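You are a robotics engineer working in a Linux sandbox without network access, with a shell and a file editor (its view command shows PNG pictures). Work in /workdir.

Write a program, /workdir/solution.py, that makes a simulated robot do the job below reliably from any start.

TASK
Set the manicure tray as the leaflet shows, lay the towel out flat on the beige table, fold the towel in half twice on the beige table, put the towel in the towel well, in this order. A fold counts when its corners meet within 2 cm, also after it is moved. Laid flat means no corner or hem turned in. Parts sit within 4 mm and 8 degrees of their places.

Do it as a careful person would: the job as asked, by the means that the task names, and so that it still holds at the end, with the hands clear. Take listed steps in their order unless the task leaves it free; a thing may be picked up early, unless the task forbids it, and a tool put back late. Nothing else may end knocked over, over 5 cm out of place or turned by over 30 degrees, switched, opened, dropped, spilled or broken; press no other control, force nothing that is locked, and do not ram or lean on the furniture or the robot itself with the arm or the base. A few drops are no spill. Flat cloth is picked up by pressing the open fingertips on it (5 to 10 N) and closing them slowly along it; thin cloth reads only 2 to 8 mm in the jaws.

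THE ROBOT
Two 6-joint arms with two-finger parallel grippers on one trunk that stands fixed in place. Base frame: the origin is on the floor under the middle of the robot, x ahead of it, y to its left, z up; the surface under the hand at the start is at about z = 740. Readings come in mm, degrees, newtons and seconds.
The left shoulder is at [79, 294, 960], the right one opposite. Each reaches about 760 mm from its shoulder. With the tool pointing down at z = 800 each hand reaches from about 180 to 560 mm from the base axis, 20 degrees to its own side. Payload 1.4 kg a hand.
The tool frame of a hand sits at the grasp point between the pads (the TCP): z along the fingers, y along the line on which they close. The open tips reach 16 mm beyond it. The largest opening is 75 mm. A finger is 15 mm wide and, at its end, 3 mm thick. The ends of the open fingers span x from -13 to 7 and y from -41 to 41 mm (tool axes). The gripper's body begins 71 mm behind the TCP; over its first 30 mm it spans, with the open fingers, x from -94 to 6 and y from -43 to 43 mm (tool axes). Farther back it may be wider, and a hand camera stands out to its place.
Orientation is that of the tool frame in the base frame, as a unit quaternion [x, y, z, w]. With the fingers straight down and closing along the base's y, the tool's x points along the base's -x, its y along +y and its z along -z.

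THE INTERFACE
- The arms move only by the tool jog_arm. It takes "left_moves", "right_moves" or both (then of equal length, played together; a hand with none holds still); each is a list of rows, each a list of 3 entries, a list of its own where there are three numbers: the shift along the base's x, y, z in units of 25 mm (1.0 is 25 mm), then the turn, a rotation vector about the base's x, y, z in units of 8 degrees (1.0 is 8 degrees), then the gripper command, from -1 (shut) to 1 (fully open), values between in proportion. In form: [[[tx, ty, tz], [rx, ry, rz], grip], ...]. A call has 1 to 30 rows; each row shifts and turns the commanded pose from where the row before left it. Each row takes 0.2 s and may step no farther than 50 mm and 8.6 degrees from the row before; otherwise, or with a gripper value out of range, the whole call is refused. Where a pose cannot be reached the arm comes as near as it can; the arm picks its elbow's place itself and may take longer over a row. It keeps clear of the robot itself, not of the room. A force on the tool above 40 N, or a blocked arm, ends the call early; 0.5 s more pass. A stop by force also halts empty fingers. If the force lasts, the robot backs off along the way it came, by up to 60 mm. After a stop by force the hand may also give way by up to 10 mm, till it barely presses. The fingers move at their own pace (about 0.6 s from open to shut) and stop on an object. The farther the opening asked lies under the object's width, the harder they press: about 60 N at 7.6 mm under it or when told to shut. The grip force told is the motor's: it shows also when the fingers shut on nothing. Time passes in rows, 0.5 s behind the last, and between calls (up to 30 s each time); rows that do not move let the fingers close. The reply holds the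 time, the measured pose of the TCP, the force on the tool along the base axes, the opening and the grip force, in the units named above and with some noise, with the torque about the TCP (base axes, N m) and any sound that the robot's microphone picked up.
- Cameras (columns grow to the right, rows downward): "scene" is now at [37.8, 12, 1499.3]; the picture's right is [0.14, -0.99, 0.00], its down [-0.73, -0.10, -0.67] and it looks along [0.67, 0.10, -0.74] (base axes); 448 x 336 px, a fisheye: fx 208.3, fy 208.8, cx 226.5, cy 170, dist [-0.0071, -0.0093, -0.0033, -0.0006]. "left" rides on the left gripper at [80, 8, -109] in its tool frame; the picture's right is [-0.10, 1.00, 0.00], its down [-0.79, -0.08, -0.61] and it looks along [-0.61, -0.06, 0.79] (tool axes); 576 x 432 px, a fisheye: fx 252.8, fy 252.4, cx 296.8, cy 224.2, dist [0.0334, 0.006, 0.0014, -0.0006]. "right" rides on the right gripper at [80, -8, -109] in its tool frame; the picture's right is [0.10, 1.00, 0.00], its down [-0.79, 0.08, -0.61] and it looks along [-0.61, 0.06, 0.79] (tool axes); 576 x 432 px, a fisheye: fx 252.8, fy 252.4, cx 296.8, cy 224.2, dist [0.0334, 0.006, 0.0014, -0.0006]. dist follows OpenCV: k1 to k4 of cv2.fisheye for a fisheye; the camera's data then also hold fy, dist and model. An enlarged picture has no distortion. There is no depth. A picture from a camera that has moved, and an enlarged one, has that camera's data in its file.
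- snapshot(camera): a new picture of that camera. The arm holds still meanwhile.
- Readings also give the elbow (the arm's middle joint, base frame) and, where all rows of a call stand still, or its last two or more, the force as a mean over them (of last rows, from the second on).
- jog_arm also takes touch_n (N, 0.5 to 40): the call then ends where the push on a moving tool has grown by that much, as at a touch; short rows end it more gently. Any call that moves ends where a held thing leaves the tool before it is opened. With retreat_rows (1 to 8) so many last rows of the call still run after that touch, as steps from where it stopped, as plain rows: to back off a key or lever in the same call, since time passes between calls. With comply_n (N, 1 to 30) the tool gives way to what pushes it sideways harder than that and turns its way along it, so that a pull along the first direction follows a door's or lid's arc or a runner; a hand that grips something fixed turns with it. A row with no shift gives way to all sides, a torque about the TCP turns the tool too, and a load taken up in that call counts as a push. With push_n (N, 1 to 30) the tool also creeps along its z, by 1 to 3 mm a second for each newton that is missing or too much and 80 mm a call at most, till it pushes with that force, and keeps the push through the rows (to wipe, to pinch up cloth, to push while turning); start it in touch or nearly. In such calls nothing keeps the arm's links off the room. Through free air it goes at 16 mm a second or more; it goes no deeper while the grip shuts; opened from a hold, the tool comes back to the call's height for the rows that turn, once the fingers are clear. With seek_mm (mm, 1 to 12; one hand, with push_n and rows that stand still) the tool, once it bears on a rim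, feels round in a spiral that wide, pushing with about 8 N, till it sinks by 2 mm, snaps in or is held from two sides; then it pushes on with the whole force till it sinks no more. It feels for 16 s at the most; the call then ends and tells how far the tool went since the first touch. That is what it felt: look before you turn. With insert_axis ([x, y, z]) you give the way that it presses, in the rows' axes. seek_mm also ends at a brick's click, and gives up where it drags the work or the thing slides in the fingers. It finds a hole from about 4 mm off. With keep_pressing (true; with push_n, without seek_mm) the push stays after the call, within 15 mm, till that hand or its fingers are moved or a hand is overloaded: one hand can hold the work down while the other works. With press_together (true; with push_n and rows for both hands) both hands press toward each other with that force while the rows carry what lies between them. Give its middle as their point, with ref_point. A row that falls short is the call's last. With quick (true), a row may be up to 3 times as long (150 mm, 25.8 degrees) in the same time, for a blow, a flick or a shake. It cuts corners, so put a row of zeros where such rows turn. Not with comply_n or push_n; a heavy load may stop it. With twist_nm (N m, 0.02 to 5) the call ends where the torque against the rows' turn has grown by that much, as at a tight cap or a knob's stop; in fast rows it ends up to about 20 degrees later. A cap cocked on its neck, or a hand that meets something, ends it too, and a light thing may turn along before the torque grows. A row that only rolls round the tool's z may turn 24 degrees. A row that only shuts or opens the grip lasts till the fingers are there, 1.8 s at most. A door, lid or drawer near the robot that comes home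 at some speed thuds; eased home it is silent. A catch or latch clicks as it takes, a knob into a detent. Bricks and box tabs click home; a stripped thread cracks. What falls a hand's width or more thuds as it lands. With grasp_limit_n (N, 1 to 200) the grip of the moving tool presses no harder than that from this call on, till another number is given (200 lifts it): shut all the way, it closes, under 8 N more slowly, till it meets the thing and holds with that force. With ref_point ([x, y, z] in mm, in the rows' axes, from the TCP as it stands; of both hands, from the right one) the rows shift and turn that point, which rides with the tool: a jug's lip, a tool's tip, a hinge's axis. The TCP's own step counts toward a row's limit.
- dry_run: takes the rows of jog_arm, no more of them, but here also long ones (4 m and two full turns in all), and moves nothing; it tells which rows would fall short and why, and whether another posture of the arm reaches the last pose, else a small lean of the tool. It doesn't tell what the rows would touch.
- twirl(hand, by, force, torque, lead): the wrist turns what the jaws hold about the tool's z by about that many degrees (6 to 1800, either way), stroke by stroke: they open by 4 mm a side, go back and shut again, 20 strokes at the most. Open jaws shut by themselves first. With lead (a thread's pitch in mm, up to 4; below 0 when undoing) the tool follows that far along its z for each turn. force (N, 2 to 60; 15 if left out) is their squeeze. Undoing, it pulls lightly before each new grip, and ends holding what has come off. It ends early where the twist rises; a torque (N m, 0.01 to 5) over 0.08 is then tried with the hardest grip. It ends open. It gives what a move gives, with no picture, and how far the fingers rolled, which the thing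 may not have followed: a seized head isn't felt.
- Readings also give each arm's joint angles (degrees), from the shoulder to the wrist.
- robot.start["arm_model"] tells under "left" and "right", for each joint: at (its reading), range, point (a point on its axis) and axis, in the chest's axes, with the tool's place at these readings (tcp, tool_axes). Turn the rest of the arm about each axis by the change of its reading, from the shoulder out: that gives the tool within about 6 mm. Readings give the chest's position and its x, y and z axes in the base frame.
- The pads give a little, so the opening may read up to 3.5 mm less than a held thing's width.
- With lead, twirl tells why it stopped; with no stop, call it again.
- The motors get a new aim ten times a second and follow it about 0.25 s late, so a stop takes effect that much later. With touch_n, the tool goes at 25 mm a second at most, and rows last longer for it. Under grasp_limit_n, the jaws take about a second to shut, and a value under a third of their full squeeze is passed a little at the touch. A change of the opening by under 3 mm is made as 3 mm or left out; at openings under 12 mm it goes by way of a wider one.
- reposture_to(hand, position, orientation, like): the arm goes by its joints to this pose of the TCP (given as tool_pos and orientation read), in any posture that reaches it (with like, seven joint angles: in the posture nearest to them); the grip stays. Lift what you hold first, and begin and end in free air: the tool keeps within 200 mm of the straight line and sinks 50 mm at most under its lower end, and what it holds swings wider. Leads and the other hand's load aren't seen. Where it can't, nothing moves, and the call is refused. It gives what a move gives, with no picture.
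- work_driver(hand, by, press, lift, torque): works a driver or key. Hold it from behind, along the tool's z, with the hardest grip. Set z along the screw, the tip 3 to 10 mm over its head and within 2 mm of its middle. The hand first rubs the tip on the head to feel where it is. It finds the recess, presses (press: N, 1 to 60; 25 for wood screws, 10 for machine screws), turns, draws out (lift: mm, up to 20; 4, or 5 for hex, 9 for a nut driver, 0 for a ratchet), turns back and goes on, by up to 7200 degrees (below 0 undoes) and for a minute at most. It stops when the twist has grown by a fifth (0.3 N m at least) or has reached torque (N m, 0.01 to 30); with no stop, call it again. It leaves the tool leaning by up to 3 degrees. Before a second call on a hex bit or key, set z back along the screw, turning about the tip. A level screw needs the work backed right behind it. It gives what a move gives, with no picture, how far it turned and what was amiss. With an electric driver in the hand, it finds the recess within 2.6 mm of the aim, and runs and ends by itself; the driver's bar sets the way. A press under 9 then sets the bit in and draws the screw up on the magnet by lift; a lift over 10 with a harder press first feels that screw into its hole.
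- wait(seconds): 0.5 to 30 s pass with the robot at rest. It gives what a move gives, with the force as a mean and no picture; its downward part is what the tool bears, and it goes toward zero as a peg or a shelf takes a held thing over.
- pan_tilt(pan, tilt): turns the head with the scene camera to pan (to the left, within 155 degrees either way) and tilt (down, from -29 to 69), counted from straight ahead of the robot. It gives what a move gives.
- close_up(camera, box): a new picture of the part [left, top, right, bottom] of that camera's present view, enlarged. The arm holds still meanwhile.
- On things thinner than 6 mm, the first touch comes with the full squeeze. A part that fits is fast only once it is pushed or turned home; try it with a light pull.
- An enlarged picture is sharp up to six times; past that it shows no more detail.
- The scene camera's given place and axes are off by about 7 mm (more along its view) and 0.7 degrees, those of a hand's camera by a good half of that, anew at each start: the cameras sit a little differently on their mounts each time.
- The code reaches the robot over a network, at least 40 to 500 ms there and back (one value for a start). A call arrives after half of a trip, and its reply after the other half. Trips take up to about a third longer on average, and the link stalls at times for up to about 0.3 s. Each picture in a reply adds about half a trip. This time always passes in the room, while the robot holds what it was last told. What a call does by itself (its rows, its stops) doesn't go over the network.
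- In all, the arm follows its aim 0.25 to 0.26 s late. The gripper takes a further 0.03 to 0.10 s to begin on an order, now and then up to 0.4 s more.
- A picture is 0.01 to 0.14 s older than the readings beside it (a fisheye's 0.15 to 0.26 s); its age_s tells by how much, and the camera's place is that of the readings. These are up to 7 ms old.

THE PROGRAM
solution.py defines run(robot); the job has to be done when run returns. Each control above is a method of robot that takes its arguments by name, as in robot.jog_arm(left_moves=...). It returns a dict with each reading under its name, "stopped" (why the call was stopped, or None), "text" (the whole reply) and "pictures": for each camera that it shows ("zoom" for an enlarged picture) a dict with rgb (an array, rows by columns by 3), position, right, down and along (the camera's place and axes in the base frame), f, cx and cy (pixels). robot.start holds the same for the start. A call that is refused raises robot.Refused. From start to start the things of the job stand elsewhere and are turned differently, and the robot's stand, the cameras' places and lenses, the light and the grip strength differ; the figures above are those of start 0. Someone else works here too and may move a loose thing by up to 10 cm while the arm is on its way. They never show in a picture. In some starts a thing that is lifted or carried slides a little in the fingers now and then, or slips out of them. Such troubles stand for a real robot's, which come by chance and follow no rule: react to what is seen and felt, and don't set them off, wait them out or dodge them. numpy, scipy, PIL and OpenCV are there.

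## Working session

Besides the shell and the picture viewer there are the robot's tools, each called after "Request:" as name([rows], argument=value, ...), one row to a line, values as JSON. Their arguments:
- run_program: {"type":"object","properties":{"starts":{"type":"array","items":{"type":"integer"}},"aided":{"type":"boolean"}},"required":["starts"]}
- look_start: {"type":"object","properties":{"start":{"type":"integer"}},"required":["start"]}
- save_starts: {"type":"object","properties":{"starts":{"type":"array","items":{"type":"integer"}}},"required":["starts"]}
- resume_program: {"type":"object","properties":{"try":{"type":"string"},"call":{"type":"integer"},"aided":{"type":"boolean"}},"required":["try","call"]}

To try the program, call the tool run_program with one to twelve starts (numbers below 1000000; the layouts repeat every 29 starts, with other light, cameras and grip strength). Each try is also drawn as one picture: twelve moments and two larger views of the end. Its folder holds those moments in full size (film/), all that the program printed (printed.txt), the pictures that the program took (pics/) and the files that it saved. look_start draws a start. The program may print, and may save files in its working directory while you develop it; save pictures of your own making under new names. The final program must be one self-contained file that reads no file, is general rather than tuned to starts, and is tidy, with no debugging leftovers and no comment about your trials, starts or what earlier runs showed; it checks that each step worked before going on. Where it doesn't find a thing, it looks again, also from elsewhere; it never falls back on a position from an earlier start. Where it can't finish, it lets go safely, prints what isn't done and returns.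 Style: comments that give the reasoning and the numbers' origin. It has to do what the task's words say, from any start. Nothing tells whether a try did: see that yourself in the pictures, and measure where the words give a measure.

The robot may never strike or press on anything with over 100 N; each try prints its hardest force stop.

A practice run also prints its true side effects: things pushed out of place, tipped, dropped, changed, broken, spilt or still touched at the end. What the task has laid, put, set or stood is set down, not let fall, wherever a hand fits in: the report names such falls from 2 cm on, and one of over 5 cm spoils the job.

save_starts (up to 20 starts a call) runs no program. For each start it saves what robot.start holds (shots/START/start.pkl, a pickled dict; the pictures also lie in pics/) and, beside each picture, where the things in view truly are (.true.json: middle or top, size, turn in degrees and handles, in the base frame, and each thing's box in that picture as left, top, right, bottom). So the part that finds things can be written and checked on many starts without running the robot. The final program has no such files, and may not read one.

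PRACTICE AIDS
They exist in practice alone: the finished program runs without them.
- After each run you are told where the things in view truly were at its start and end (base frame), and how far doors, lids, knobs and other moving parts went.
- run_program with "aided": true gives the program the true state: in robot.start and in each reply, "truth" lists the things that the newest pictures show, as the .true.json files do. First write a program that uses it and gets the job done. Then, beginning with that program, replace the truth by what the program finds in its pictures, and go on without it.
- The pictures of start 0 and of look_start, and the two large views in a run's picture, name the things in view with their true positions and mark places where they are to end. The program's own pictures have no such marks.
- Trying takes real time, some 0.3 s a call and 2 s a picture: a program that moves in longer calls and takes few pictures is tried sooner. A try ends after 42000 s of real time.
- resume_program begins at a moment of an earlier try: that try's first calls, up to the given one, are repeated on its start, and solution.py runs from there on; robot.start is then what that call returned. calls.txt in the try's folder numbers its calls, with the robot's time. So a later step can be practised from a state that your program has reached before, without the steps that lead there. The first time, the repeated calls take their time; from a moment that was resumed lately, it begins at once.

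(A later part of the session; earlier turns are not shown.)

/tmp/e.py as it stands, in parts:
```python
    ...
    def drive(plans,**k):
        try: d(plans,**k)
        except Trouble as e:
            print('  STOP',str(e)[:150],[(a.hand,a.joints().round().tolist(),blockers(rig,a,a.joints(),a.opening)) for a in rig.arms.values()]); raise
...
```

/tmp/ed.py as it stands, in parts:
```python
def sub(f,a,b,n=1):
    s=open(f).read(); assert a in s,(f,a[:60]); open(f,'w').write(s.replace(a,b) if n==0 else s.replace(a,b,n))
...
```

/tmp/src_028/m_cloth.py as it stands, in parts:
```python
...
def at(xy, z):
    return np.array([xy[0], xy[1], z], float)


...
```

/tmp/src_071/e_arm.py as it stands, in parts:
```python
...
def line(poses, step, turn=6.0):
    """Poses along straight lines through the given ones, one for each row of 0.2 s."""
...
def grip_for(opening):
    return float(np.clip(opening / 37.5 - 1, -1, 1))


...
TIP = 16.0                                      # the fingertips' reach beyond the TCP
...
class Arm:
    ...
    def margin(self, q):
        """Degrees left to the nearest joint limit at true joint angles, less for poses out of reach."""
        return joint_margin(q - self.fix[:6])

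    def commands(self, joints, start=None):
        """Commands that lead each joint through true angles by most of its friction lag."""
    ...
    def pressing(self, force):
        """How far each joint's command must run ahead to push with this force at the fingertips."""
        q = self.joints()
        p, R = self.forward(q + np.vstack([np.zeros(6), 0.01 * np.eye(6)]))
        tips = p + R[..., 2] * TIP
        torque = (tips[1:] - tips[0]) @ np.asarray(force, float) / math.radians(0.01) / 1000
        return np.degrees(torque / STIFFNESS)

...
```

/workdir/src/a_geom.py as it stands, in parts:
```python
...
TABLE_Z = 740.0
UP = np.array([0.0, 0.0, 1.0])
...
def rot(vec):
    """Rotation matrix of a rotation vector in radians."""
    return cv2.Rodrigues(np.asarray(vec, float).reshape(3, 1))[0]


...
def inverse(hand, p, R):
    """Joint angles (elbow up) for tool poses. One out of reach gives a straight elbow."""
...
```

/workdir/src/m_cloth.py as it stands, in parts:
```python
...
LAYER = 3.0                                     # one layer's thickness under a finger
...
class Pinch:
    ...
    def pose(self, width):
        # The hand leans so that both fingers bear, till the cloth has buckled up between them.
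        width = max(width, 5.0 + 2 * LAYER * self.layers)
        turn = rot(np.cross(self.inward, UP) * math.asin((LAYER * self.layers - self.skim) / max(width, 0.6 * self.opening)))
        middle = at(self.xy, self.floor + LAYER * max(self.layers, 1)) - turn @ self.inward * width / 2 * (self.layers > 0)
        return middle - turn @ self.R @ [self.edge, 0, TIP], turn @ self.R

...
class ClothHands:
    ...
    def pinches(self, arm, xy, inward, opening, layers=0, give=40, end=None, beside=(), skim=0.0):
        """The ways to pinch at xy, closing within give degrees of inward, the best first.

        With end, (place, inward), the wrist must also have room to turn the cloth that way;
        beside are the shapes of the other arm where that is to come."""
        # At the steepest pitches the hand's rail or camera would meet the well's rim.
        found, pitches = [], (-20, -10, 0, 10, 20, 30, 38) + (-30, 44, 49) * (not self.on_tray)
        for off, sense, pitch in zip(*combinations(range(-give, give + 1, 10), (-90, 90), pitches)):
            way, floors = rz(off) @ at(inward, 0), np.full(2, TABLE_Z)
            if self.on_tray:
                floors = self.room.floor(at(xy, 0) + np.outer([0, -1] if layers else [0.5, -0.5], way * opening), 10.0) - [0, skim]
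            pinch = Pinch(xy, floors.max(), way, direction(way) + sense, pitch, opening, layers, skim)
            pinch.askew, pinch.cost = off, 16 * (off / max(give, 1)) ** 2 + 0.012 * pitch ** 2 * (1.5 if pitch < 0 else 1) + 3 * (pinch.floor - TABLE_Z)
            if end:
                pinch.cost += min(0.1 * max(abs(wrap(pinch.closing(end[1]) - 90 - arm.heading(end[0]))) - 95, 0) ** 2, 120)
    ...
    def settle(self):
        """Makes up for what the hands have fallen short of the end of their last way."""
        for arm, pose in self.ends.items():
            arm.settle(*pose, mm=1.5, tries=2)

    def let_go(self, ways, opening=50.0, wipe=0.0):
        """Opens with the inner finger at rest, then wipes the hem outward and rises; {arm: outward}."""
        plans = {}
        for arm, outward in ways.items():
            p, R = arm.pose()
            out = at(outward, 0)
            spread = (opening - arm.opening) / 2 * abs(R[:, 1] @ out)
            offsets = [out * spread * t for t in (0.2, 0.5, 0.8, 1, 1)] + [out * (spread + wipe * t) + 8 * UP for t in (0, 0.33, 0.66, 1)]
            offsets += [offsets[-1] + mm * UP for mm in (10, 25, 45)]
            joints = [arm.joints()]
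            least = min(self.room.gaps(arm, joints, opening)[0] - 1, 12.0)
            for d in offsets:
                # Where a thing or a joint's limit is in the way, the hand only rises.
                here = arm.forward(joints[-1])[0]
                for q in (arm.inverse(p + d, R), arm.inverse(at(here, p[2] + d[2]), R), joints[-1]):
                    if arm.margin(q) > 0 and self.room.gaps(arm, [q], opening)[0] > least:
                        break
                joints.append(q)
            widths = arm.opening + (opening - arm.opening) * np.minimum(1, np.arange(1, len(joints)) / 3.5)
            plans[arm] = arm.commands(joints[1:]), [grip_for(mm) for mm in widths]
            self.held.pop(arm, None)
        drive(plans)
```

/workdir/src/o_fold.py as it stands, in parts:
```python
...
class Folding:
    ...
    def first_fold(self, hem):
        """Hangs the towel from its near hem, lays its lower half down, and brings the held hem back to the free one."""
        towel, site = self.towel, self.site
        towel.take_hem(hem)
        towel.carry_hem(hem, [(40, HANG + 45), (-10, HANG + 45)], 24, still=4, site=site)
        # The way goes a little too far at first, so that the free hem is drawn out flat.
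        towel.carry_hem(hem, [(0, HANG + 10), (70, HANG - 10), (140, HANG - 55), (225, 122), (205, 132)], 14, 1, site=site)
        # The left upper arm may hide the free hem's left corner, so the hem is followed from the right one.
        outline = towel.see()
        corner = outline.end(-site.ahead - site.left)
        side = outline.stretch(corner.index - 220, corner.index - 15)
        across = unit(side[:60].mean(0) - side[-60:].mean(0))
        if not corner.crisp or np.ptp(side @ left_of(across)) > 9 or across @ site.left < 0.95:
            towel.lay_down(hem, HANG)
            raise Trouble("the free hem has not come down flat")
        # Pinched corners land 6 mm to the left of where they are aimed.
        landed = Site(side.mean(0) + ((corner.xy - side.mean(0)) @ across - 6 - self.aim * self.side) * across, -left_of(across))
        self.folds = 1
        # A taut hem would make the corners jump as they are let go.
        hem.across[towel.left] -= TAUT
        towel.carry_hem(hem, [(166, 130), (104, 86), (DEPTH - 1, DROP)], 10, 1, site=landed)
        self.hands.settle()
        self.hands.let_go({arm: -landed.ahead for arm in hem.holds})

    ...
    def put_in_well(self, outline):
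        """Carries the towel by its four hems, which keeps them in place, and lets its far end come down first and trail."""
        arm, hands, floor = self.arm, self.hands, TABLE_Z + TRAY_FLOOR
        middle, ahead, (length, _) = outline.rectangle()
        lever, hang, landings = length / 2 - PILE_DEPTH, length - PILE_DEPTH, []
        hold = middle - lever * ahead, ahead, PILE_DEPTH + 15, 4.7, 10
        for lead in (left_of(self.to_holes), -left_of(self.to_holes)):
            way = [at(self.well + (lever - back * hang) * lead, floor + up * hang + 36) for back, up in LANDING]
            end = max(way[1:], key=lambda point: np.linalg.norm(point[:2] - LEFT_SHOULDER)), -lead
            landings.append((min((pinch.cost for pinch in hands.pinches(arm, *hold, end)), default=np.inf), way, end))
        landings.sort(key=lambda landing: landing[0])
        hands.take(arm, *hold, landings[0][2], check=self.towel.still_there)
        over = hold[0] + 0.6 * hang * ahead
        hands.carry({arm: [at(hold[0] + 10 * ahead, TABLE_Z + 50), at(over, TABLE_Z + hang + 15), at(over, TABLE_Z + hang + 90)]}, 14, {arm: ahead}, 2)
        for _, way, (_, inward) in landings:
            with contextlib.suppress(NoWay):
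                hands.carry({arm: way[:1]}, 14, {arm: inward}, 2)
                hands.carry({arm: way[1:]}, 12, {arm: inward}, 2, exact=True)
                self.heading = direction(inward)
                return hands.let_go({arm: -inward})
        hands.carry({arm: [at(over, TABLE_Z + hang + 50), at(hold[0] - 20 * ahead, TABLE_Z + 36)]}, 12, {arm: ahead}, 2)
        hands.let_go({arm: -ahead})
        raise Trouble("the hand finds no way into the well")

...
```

```bash
cd /workdir && cp -r src /tmp/src_079 && python - <<'E'
import sys; sys.path.insert(0,'/tmp')
from ed import *
f='src/m_cloth.py'
sub(f,'''    def let_go(self, ways''','''    def set_down(self, arm, point, inward, skip=()):
        """Undoes the pinch on a pile: the inner finger pins it on this point, so that no layer slides as the hems fall.

        Where the hand has no room for that, it lets go from where it is."""
        pinch, R = self.held[arm], arm.pose()[1]
        way, widths = R[:, 1] * np.sign(R[:2, 1] @ inward), list(np.arange(arm.opening, 70, 5.0)) + [70.0] * 2
        # The hand leans a little as it opens, so that the outer finger keeps clear of what lies beneath.
        turns = [rot(np.cross(at(inward, 0), UP) * (lean - math.asin(way[2]))) for lean in np.linspace(0.05, -0.15, len(widths))]
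        poses = [(point - turn @ (way * mm / 2 + R @ [pinch.edge, 0, TIP]), turn @ R) for mm, turn in zip(widths, turns)]
        down, up = line([arm.pose(), poses[0]], 5.0) + poses[:1], [(poses[-1][0] + mm * UP, poses[-1][1]) for mm in (5, 15, 30, 45, 60)]
        joints = arm.inverse(*map(np.array, zip(*(down + poses + up))))
        gaps = [self.room.gaps(arm, some, mm, skip).min() for some, mm in ((joints[:len(down)], 10.0), (joints[-6:], 70.0))]
        if arm.margin(joints).min() < 0 or min(gaps) < 2:
            return self.let_go({arm: -inward})
        shares = [0] * (len(down) - 1) + [0.5] + [1] * len(poses) + [0] * len(up)
        drive({arm: (arm.commands(joints) + np.outer(shares, arm.pressing([0, 0, -3.0])),
                     [arm.grip] * (len(down) + 1) + [grip_for(mm) for mm in widths[1:] + [70.0] * len(up)])})
        del self.held[arm]

    def let_go(self, ways''')
sub(f,'''        # At the steepest pitches the hand's rail or camera would meet the well's rim.
        found, pitches = [], (-20, -10, 0, 10, 20, 30, 38) + (-30, 44, 49) * (not self.on_tray)''','''        # At the steepest pitches the hand's rail or camera would meet the well's rim, and a pile would jam the fingers.
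        found, pitches = [], (-20, -10, 0, 10, 20, 30, 38) + (-30, 44, 49) * (layers < 4.5 and not self.on_tray)''')
f='src/o_fold.py'
sub(f,'''        self.hands.settle()
        self.hands.let_go({self.arm: -outward})''','''        self.hands.settle()
        self.hands.set_down(self.arm, at(near + way[-1][0] * outward + 2 * ahead, TABLE_Z + 4 * LAYER), outward)''')
sub(f,"return hands.let_go({arm: -inward})",'''return hands.set_down(arm, at(way[-1], floor + 4.7 * LAYER), inward, ("tray",))''')
E
sed -n '/def second_fold(/,/def put_in_well/p' src/o_fold.py
```

```text
    def second_fold(self, outline):
        """Takes both layers at a side edge, near their corners, and lays them over on the other edge."""
        middle, ahead, (length, width) = outline.sides()
        hold = self.edge_hold(self.side, middle, ahead, length, width)
        outward, reach = -hold[1], width / 2 - EDGE_DEPTH
        near = hold[0] - reach * outward
        self.hands.take(self.arm, *hold, check=self.towel.still_there)
        self.far_edge = outline.points[outline.nearest(middle + (22 - length / 2) * ahead - width / 2 * outward)]
        # The inner layers stand out, and seen from the head, more so on the left; the outer one is aimed short of them.
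        short = 13.5 - 2.5 * self.side
        # Up and down at about 45 degrees the flap hangs slack and pulls at nothing.
        way = [(0.8 * reach, 30), (0, reach + 14), (short - 6 - 0.55 * reach, 0.45 * reach + 30), (short - reach, 44)]
        self.hands.carry({self.arm: [at(near + s * outward + 2 * ahead, TABLE_Z + z) for s, z in way]}, 10, {self.arm: -outward}, 2)
        self.hands.settle()
        self.hands.set_down(self.arm, at(near + way[-1][0] * outward + 2 * ahead, TABLE_Z + 4 * LAYER), outward)

    def put_in_well(self, outline):
```

```bash
cd /workdir && cat src/m_cloth.py
```

```text
CLOTH_Z = TABLE_Z + 4.0                         # the top of one layer
LAYER = 3.0                                     # one layer's thickness under a finger
# Let go from this height, a pinched loop springs open; on the table it would stay as a wave or roll under.
DROP = 34.0


class Pinch:
    """Where the hand stands as it closes on cloth.

    On a heap (no layers given) both fingers close on xy. At a hem the inner finger
    pins the layers at xy while the outer one sweeps along the table and pushes them up.
    If that one skims so many mm over the table, the layers under it stay where they are."""

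    def __init__(self, xy, floor, inward, yaw, pitch, opening, layers, skim):
        self.xy, self.floor, self.inward, self.opening, self.layers, self.skim = np.array(xy[:2]), floor, inward, opening, layers, skim
        self.yaw, self.pitch, self.R, self.edge = yaw, pitch, tool_R(yaw, pitch), np.clip(0.6 * pitch - 3, -9, 6)
        self.hold = np.array([self.edge, 0.0, 13.0])        # where the cloth leaves the fingers (tool axes)
        self.cost = self.askew = 0.0

    def pose(self, width):
        # The hand leans so that both fingers bear, till the cloth has buckled up between them.
        width = max(width, 5.0 + 2 * LAYER * self.layers)
        turn = rot(np.cross(self.inward, UP) * math.asin((LAYER * self.layers - self.skim) / max(width, 0.6 * self.opening)))
        middle = at(self.xy, self.floor + LAYER * max(self.layers, 1)) - turn @ self.inward * width / 2 * (self.layers > 0)
        return middle - turn @ self.R @ [self.edge, 0, TIP], turn @ self.R

    def hover(self):
        p, R = self.pose(self.opening)
        return p + 45 * UP, R

    def turned(self, inward):
        """The tool's axes once the cloth is turned, lying level, to run along inward."""
        return rz(direction(inward) - direction(self.inward) + self.askew) @ self.R

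    def closing(self, inward):
        return direction(self.turned(inward)[:, 1])


class Postures:
    """Ways for an arm to hold cloth at about one point, with their costs."""

    def __init__(self, points, axes, joints, gaps, cost=None, shapes=None):
        self.points, self.axes, self.joints, self.gaps, self.cost, self.shapes = points, axes, joints, gaps, cost, shapes


class Carriage:
    """The postures in which an arm can hold cloth along a way, and the best run through them."""

    PITCH, ROLL, SPIN = combinations([-20, -10, 0, 12, 25, 38, 50, 62, 75, 90], [-40, -25, -12, 0, 12, 25, 40], range(-108, 109, 18))
    # Where the hand has no room, the cloth may be held this far off the way.
    DODGES = np.array([[0, 0, 0], [0, 15, 8], [0, -15, 0], [0, 0, 25], [-30, 10, 0], [0, 15, 45], [-60, 15, 10], [0, 0, 75]], float)

    LEANS = np.array([ry(a) @ rx(b) for a in (-30, -20, -10, 0, 10, 20, 30) for b in (-12, 0, 12)])

    def __init__(self, room, arm, pinch, points, inward, level):
        self.layers = [Postures(points[:1], arm.pose()[1][None], arm.joints()[None], room.gaps_to_things(arm, [arm.joints()], 10.0)[0])]
        hold, wanted = pinch.hold, pinch.R if inward is None else pinch.turned(inward)
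        for k, point in enumerate(points[1:], 1):
            R = np.vstack([tool_R(arm.heading(point), self.PITCH, self.ROLL) @ rz(self.SPIN), wanted @ self.LEANS])
            # Jaws that end turned against the cloth, or that slant it, leave it twisted.
            late = (k / (len(points) - 1)) ** 4
            slant, turn = np.degrees(np.arccos(np.clip(R[:, 2] @ wanted[2], -1, 1))), wrap(direction(R[..., 1]) - direction(wanted[:, 1]))
            awkward = (0, late, 1)[level] * 0.025 * slant ** 2 + (inward is not None) * late * (0.02 * turn ** 2 + 0.5 * (level > 0) * np.abs(turn))
            found = []
            for dodge in self.DODGES:
                joints = arm.inverse(point + dodge - R @ hold, R)
                # Only postures that the arm can get to from the last point are worth testing.
                some = (arm.margin(joints) > 3) & (spatial.distance.cdist(joints, self.layers[-1].joints, "chebyshev").min(1) < 45)
                if some.any():
                    gaps, (centres, radii) = room.gaps_to_things(arm, joints[some], 10.0)
                    cost = awkward[some] + strain(arm, joints[some]) + nearness(gaps) + (0.4 + 0.6 * late) * np.linalg.norm(dodge)
                    best = np.argsort(cost)[:400]
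                    found.append((np.tile(point + dodge, (len(best), 1)), R[some][best], joints[some][best], gaps[best],
                                  cost[best], centres[:, best].swapaxes(0, 1)))
                    if cost.min() < 25 + 0.7 * np.linalg.norm(dodge):
                        break
            if not found:
                raise NoWay("the cloth cannot be carried so far")
            *columns, centres = map(np.concatenate, zip(*found))
            self.layers.append(Postures(*columns, (centres.swapaxes(0, 1), radii)))
        self.keys = self.shapes = None

    def choose(self, others=None, caution=0.0):
        """Picks tool axes that change little and keep clear of the other arm's shapes."""
        best, backs = np.zeros(1), []
        for k, (last, layer) in enumerate(zip(self.layers, self.layers[1:])):
            turn = np.arccos(np.clip((layer.axes.reshape(-1, 9) @ last.axes.reshape(-1, 9).T - 1) / 2, -1, 1))
            # The camera, 150 mm from the cloth, must not swing farther than there is room at both ends.
            swing = np.clip(150 * turn - np.clip(layer.gaps[:, None], 8, None) - np.clip(last.gaps, 8, None), 0, None)
            total = (best + 0.008 * np.degrees(turn) ** 2 + 0.05 * swing ** 2
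                     + 0.002 * spatial.distance.cdist(layer.joints, last.joints, "sqeuclidean"))
            best = total.min(1) + layer.cost + (nearness(gaps_between(layer.shapes, others[k]) - caution) if others else 0)
            backs.append(total.argmin(1))
        k, self.keys, self.shapes = best.argmin(), [], []
        for layer, back in zip(self.layers[:0:-1], backs[::-1]):
            self.keys.insert(0, (layer.points[k], layer.axes[k]))
            self.shapes.insert(0, (layer.shapes[0][:, k], layer.shapes[1]))
            k = back[k]
        self.keys.insert(0, (self.layers[0].points[0], self.layers[0].axes[0]))


class ClothHands:
    """Pinching, carrying and letting go of cloth with one hand or both."""

    def __init__(self, rig):
        self.rig, self.room = rig, rig.room
        self.held = {}                          # the pinch of each arm that holds cloth
        self.ends = {}                          # the pose in which each arm's last way was to end
        self.on_tray = False                    # whether the cloth lies on the tray, so that the tips must go there

    def pinches(self, arm, xy, inward, opening, layers=0, give=40, end=None, beside=(), skim=0.0):
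        """The ways to pinch at xy, closing within give degrees of inward, the best first.

        With end, (place, inward), the wrist must also have room to turn the cloth that way;
        beside are the shapes of the other arm where that is to come."""
        # At the steepest pitches the hand's rail or camera would meet the well's rim, and a pile would jam the fingers.
        found, pitches = [], (-20, -10, 0, 10, 20, 30, 38) + (-30, 44, 49) * (layers < 4.5 and not self.on_tray)
        for off, sense, pitch in zip(*combinations(range(-give, give + 1, 10), (-90, 90), pitches)):
            way, floors = rz(off) @ at(inward, 0), np.full(2, TABLE_Z)
            if self.on_tray:
                floors = self.room.floor(at(xy, 0) + np.outer([0, -1] if layers else [0.5, -0.5], way * opening), 10.0) - [0, skim]
            pinch = Pinch(xy, floors.max(), way, direction(way) + sense, pitch, opening, layers, skim)
            pinch.askew, pinch.cost = off, 16 * (off / max(give, 1)) ** 2 + 0.012 * pitch ** 2 * (1.5 if pitch < 0 else 1) + 3 * (pinch.floor - TABLE_Z)
            if end:
                pinch.cost += min(0.1 * max(abs(wrap(pinch.closing(end[1]) - 90 - arm.heading(end[0]))) - 95, 0) ** 2, 120)
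            found.append(pinch)
        costs = np.array([pinch.cost for pinch in found])
        for width, poses in ((opening, [p.hover() for p in found]), (opening, [p.pose(opening) for p in found]),
                             (10.0, [p.pose(10.0) for p in found])):
            joints = arm.inverse(*map(np.array, zip(*poses)))
            costs[arm.margin(joints) < 2] = np.inf
            some = costs < 300
            if some.any():
                gaps, shapes = self.room.gaps_to_things(arm, joints[some], width, ("tray",) * self.on_tray)
                for other in [self.room.other_arm(arm), *beside]:
                    gaps = np.minimum(gaps, gaps_between(shapes, other))
                costs[some] += (nearness(gaps) + strain(arm, joints[some])) / 3
        if end and layers and some.any():
            # A hand that has to slant to reach the end lets its corner fall some mm off, and a pile askew.
            R, holds = (np.array(column)[some] for column in zip(*[(pinch.turned(end[1]), pinch.hold) for pinch in found]))
            p = np.append(end[0], TABLE_Z + DROP)[:3] - np.einsum("kij,kj->ki", R, holds)
            joints = arm.inverse(p, R)
            costs[some] += np.minimum(nearness(self.room.gaps_to_things(arm, joints, 10.0)[0]) + strain(arm, joints), 20)
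            costs[some] += 0.1 * layers * np.linalg.norm(arm.forward(joints)[0] - p, axis=1)
        for pinch, cost in zip(found, costs):
            pinch.cost = cost
        return [found[k] for k in np.argsort(costs) if costs[k] < 300]

    def take(self, arm, xy, inward, opening, layers=0, give=40, end=None, beside=(), check=None, skim=0.0):
        """Pinches the cloth; jaws that stay empty try again, wider and deeper.

        A heap looks longer than it is by its height's shadow, so there they try nearer to the head."""
        for more in (0.0, 7.0, 14.0):
            deeper = xy + more * (inward if layers else -3 * unit(xy))
            ways = self.pinches(arm, deeper, inward, min(opening + more, 75.0), layers, give, end, beside, skim)
            for pinch in ways[:2] + ways[3::4][:4]:
                try:
                    down = [arm.inverse(*pinch.pose(mm)) for mm in (pinch.opening, 10.0)]
                    self.room.travel(arm, arm.inverse(*pinch.hover()), pinch.opening, then=down)
                    break
                except NoWay:
                    continue
            else:
                raise Trouble("the %s hand cannot get at the cloth" % arm.hand)
            if check and not more:
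                check()
            self.held[arm] = pinch
            width = self.pinch(arm, pinch)
            # One layer mostly reads 4 to 6 mm, and two read 7 or more.
            if EMPTY + 0.5 < width < (6.8 if skim and more < 14 else 12 + 2 * layers + 12 * self.on_tray):
                return pinch
            skim += 2.5 * np.sign(skim * (width - 5))
            self.let_go({arm: np.zeros(2)}, width + 30)
            if width > 12:
                # From a thick bunch the towel would stand out sideways and sweep over the tray.
                raise Trouble("the %s hand took a whole bunch" % arm.hand)
        raise Trouble("the %s hand got no cloth" % arm.hand)

    def pinch(self, arm, pinch):
        """Presses the open tips on the cloth and closes them slowly; returns what the jaws read."""
        p, R = pinch.pose(pinch.opening)
        # The hand comes to rest in free air; loose layers stand twice as high as pressed ones.
        above = p + max(12, 8 + LAYER * pinch.layers) * UP
        arm.through([(above, R)], step=12.0)
        arm.settle(above, R, mm=1.5, tries=2)
        way = arm.commands(arm.solve(line([arm.pose(), (p, R)], 4.0)))
        push = arm.pressing([0, 0, -max(6.0, 3.5 + pinch.layers)])
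        widths = list(np.arange(pinch.opening - 4, 4, -4.0)) + [0.0] * 3
        closing = arm.commands(arm.solve([pinch.pose(mm) for mm in widths]), arm.inverse(p, R))
        try:
            drive({arm: (way + [way[-1] + push * k for k in (0.5, 1, 1)] + [q + push for q in closing],
                         [grip_for(mm) for mm in [pinch.opening] * (3 + len(way)) + widths])}, grasp_limit_n=200)
        except Trouble:
            if arm.opening >= EMPTY:
                raise
        return arm.opening

    def holding(self, arm):
        p, R = arm.pose()
        return p + R @ self.held[arm].hold

    def plan_carry(self, ways, spacing, step, inward, level):
        """True joint angles for each row, {arm: joints}, that take the cloth along its ways."""
        points = {arm: np.vstack([self.holding(arm), way]) for arm, way in ways.items()}
        length = np.max([np.linalg.norm(np.diff(p, axis=0), axis=1) for p in points.values()], 0)
        marks = np.concatenate([[0.0]] + [k + np.linspace(0, 1, int(mm / spacing) + 2)[1:] for k, mm in enumerate(length)])
        runs = {arm: Carriage(self.room, arm, self.held[arm], np.array([np.interp(marks, np.arange(len(p)), c) for c in p.T]).T,
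                              inward and inward[arm], level) for arm, p in points.items()}
        first, second = list(runs.values())[0], list(runs.values())[-1]
        if first is second:
            first.choose([self.room.other_arm(*ways)] * len(marks), self.room.caution)
        else:
            # Each arm in turn makes the best of where the other has chosen to be.
            second.choose()
            for one, other in ((first, second), (second, first)) * 2:
                one.choose(other.shapes, self.room.caution)
        keys = {arm: run.keys for arm, run in runs.items()}
        rows = np.max([[max(mm / step, deg / 6.0, 0.5) for mm, deg in map(pose_gap, way[:-1], way[1:])] for way in keys.values()], 0)
        ends = np.r_[0, np.cumsum(rows)]
        # Speed rises over the first three rows and falls over the last three, so that the cloth swings little.
        count = int(ends[-1]) + 4
        speed = np.minimum(1, np.minimum(np.arange(count) + 1, count - np.arange(count)) / 4)
        times = np.interp(np.cumsum(speed) / speed.sum() * ends[-1], ends, np.arange(len(ends)))
        poses = {arm: [between(way[k], way[k + 1], t - k) for t in times for k in [min(int(t), len(way) - 2)]] for arm, way in keys.items()}
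        return {arm: arm.solve([(p - R @ self.held[arm].hold, R) for p, R in way]) for arm, way in poses.items()}

    def cleared(self, arm, joints):
        """The way, bent round what it would graze between its planned points; None if 40 mm do not suffice."""
        need = min(self.room.gaps_to_things(arm, [arm.joints()], 10.0)[0][0], 6.0) - 5

        def lacks(way):
            return np.maximum(need - self.room.gaps_to_things(arm, way, 10.0)[0], 0) + 100 * (arm.margin(way) < -2)

        joints = np.array(joints)
        for _ in range(5):
            if not lacks(joints).any():
                return list(joints)
            (p, R), bump = arm.forward(joints), np.exp(-((np.arange(len(joints)) - lacks(joints).argmax()) / 3.0) ** 2)
            joints = min((arm.inverse(p + np.outer(bump, d), R) for d in 10 * np.vstack([np.eye(3), -np.eye(3)])), key=lambda way: lacks(way).sum())
        return None

    def carry(self, ways, step=20.0, inward=None, level=0, still=2, exact=False):
        """Takes the held cloth through points, {arm: points}, the hands in step with each other.

        With inward, {arm: direction}, the hands turn the cloth so; with level 1 it ends level, with 2 it stays so.
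        With exact, nothing moves unless they can end within 18 mm and 15 degrees of what is asked."""
        for caution, spacing in ((0.0, 65.0), (10.0, 40.0), (24.0, 28.0)):
            with self.room.careful(caution):
                joints = self.plan_carry(ways, spacing, step, inward, level)
            joints = {arm: self.cleared(arm, way) for arm, way in joints.items()}
            if all(joints.values()) and allowed(joints):
                break
        else:
            raise NoWay("no clear way to carry the cloth")
        for arm, way in joints.items() if exact else ():
            (p, R), pinch = arm.forward(way[-1]), self.held[arm]
            if np.linalg.norm(p + R @ pinch.hold - ways[arm][-1]) > 18 or abs(wrap(direction(R[:, 1]) - pinch.closing(inward[arm]))) > 15:
                raise NoWay("the hand cannot bring the cloth there")
        commands = {arm: arm.commands(way) for arm, way in joints.items()}
        self.ends = {arm: arm.forward(way[-1]) for arm, way in joints.items()}
        drive({arm: (way + way[-1:] * still, [arm.grip] * (len(way) + still)) for arm, way in commands.items()})
        if min(arm.opening for arm in ways) < EMPTY:
            raise Trouble("the cloth slipped out")

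    def settle(self):
        """Makes up for what the hands have fallen short of the end of their last way."""
        for arm, pose in self.ends.items():
            arm.settle(*pose, mm=1.5, tries=2)

    def set_down(self, arm, point, inward, skip=()):
        """Undoes the pinch on a pile: the inner finger pins it on this point, so that no layer slides as the hems fall.

        Where the hand has no room for that, it lets go from where it is."""
        pinch, R = self.held[arm], arm.pose()[1]
        way, widths = R[:, 1] * np.sign(R[:2, 1] @ inward), list(np.arange(arm.opening, 70, 5.0)) + [70.0] * 2
        # The hand leans a little as it opens, so that the outer finger keeps clear of what lies beneath.
        turns = [rot(np.cross(at(inward, 0), UP) * (lean - math.asin(way[2]))) for lean in np.linspace(0.05, -0.15, len(widths))]
        poses = [(point - turn @ (way * mm / 2 + R @ [pinch.edge, 0, TIP]), turn @ R) for mm, turn in zip(widths, turns)]
        down, up = line([arm.pose(), poses[0]], 5.0) + poses[:1], [(poses[-1][0] + mm * UP, poses[-1][1]) for mm in (5, 15, 30, 45, 60)]
        joints = arm.inverse(*map(np.array, zip(*(down + poses + up))))
        gaps = [self.room.gaps(arm, some, mm, skip).min() for some, mm in ((joints[:len(down)], 10.0), (joints[-6:], 70.0))]
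        if arm.margin(joints).min() < 0 or min(gaps) < 2:
            return self.let_go({arm: -inward})
        shares = [0] * (len(down) - 1) + [0.5] + [1] * len(poses) + [0] * len(up)
        drive({arm: (arm.commands(joints) + np.outer(shares, arm.pressing([0, 0, -3.0])),
                     [arm.grip] * (len(down) + 1) + [grip_for(mm) for mm in widths[1:] + [70.0] * len(up)])})
        del self.held[arm]

    def let_go(self, ways, opening=50.0, wipe=0.0):
        """Opens with the inner finger at rest, then wipes the hem outward and rises; {arm: outward}."""
        plans = {}
        for arm, outward in ways.items():
            p, R = arm.pose()
            out = at(outward, 0)
            spread = (opening - arm.opening) / 2 * abs(R[:, 1] @ out)
            offsets = [out * spread * t for t in (0.2, 0.5, 0.8, 1, 1)] + [out * (spread + wipe * t) + 8 * UP for t in (0, 0.33, 0.66, 1)]
            offsets += [offsets[-1] + mm * UP for mm in (10, 25, 45)]
            joints = [arm.joints()]
            least = min(self.room.gaps(arm, joints, opening)[0] - 1, 12.0)
            for d in offsets:
                # Where a thing or a joint's limit is in the way, the hand only rises.
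                here = arm.forward(joints[-1])[0]
                for q in (arm.inverse(p + d, R), arm.inverse(at(here, p[2] + d[2]), R), joints[-1]):
                    if arm.margin(q) > 0 and self.room.gaps(arm, [q], opening)[0] > least:
                        break
                joints.append(q)
            widths = arm.opening + (opening - arm.opening) * np.minimum(1, np.arange(1, len(joints)) / 3.5)
            plans[arm] = arm.commands(joints[1:]), [grip_for(mm) for mm in widths]
            self.held.pop(arm, None)
        drive(plans)
```

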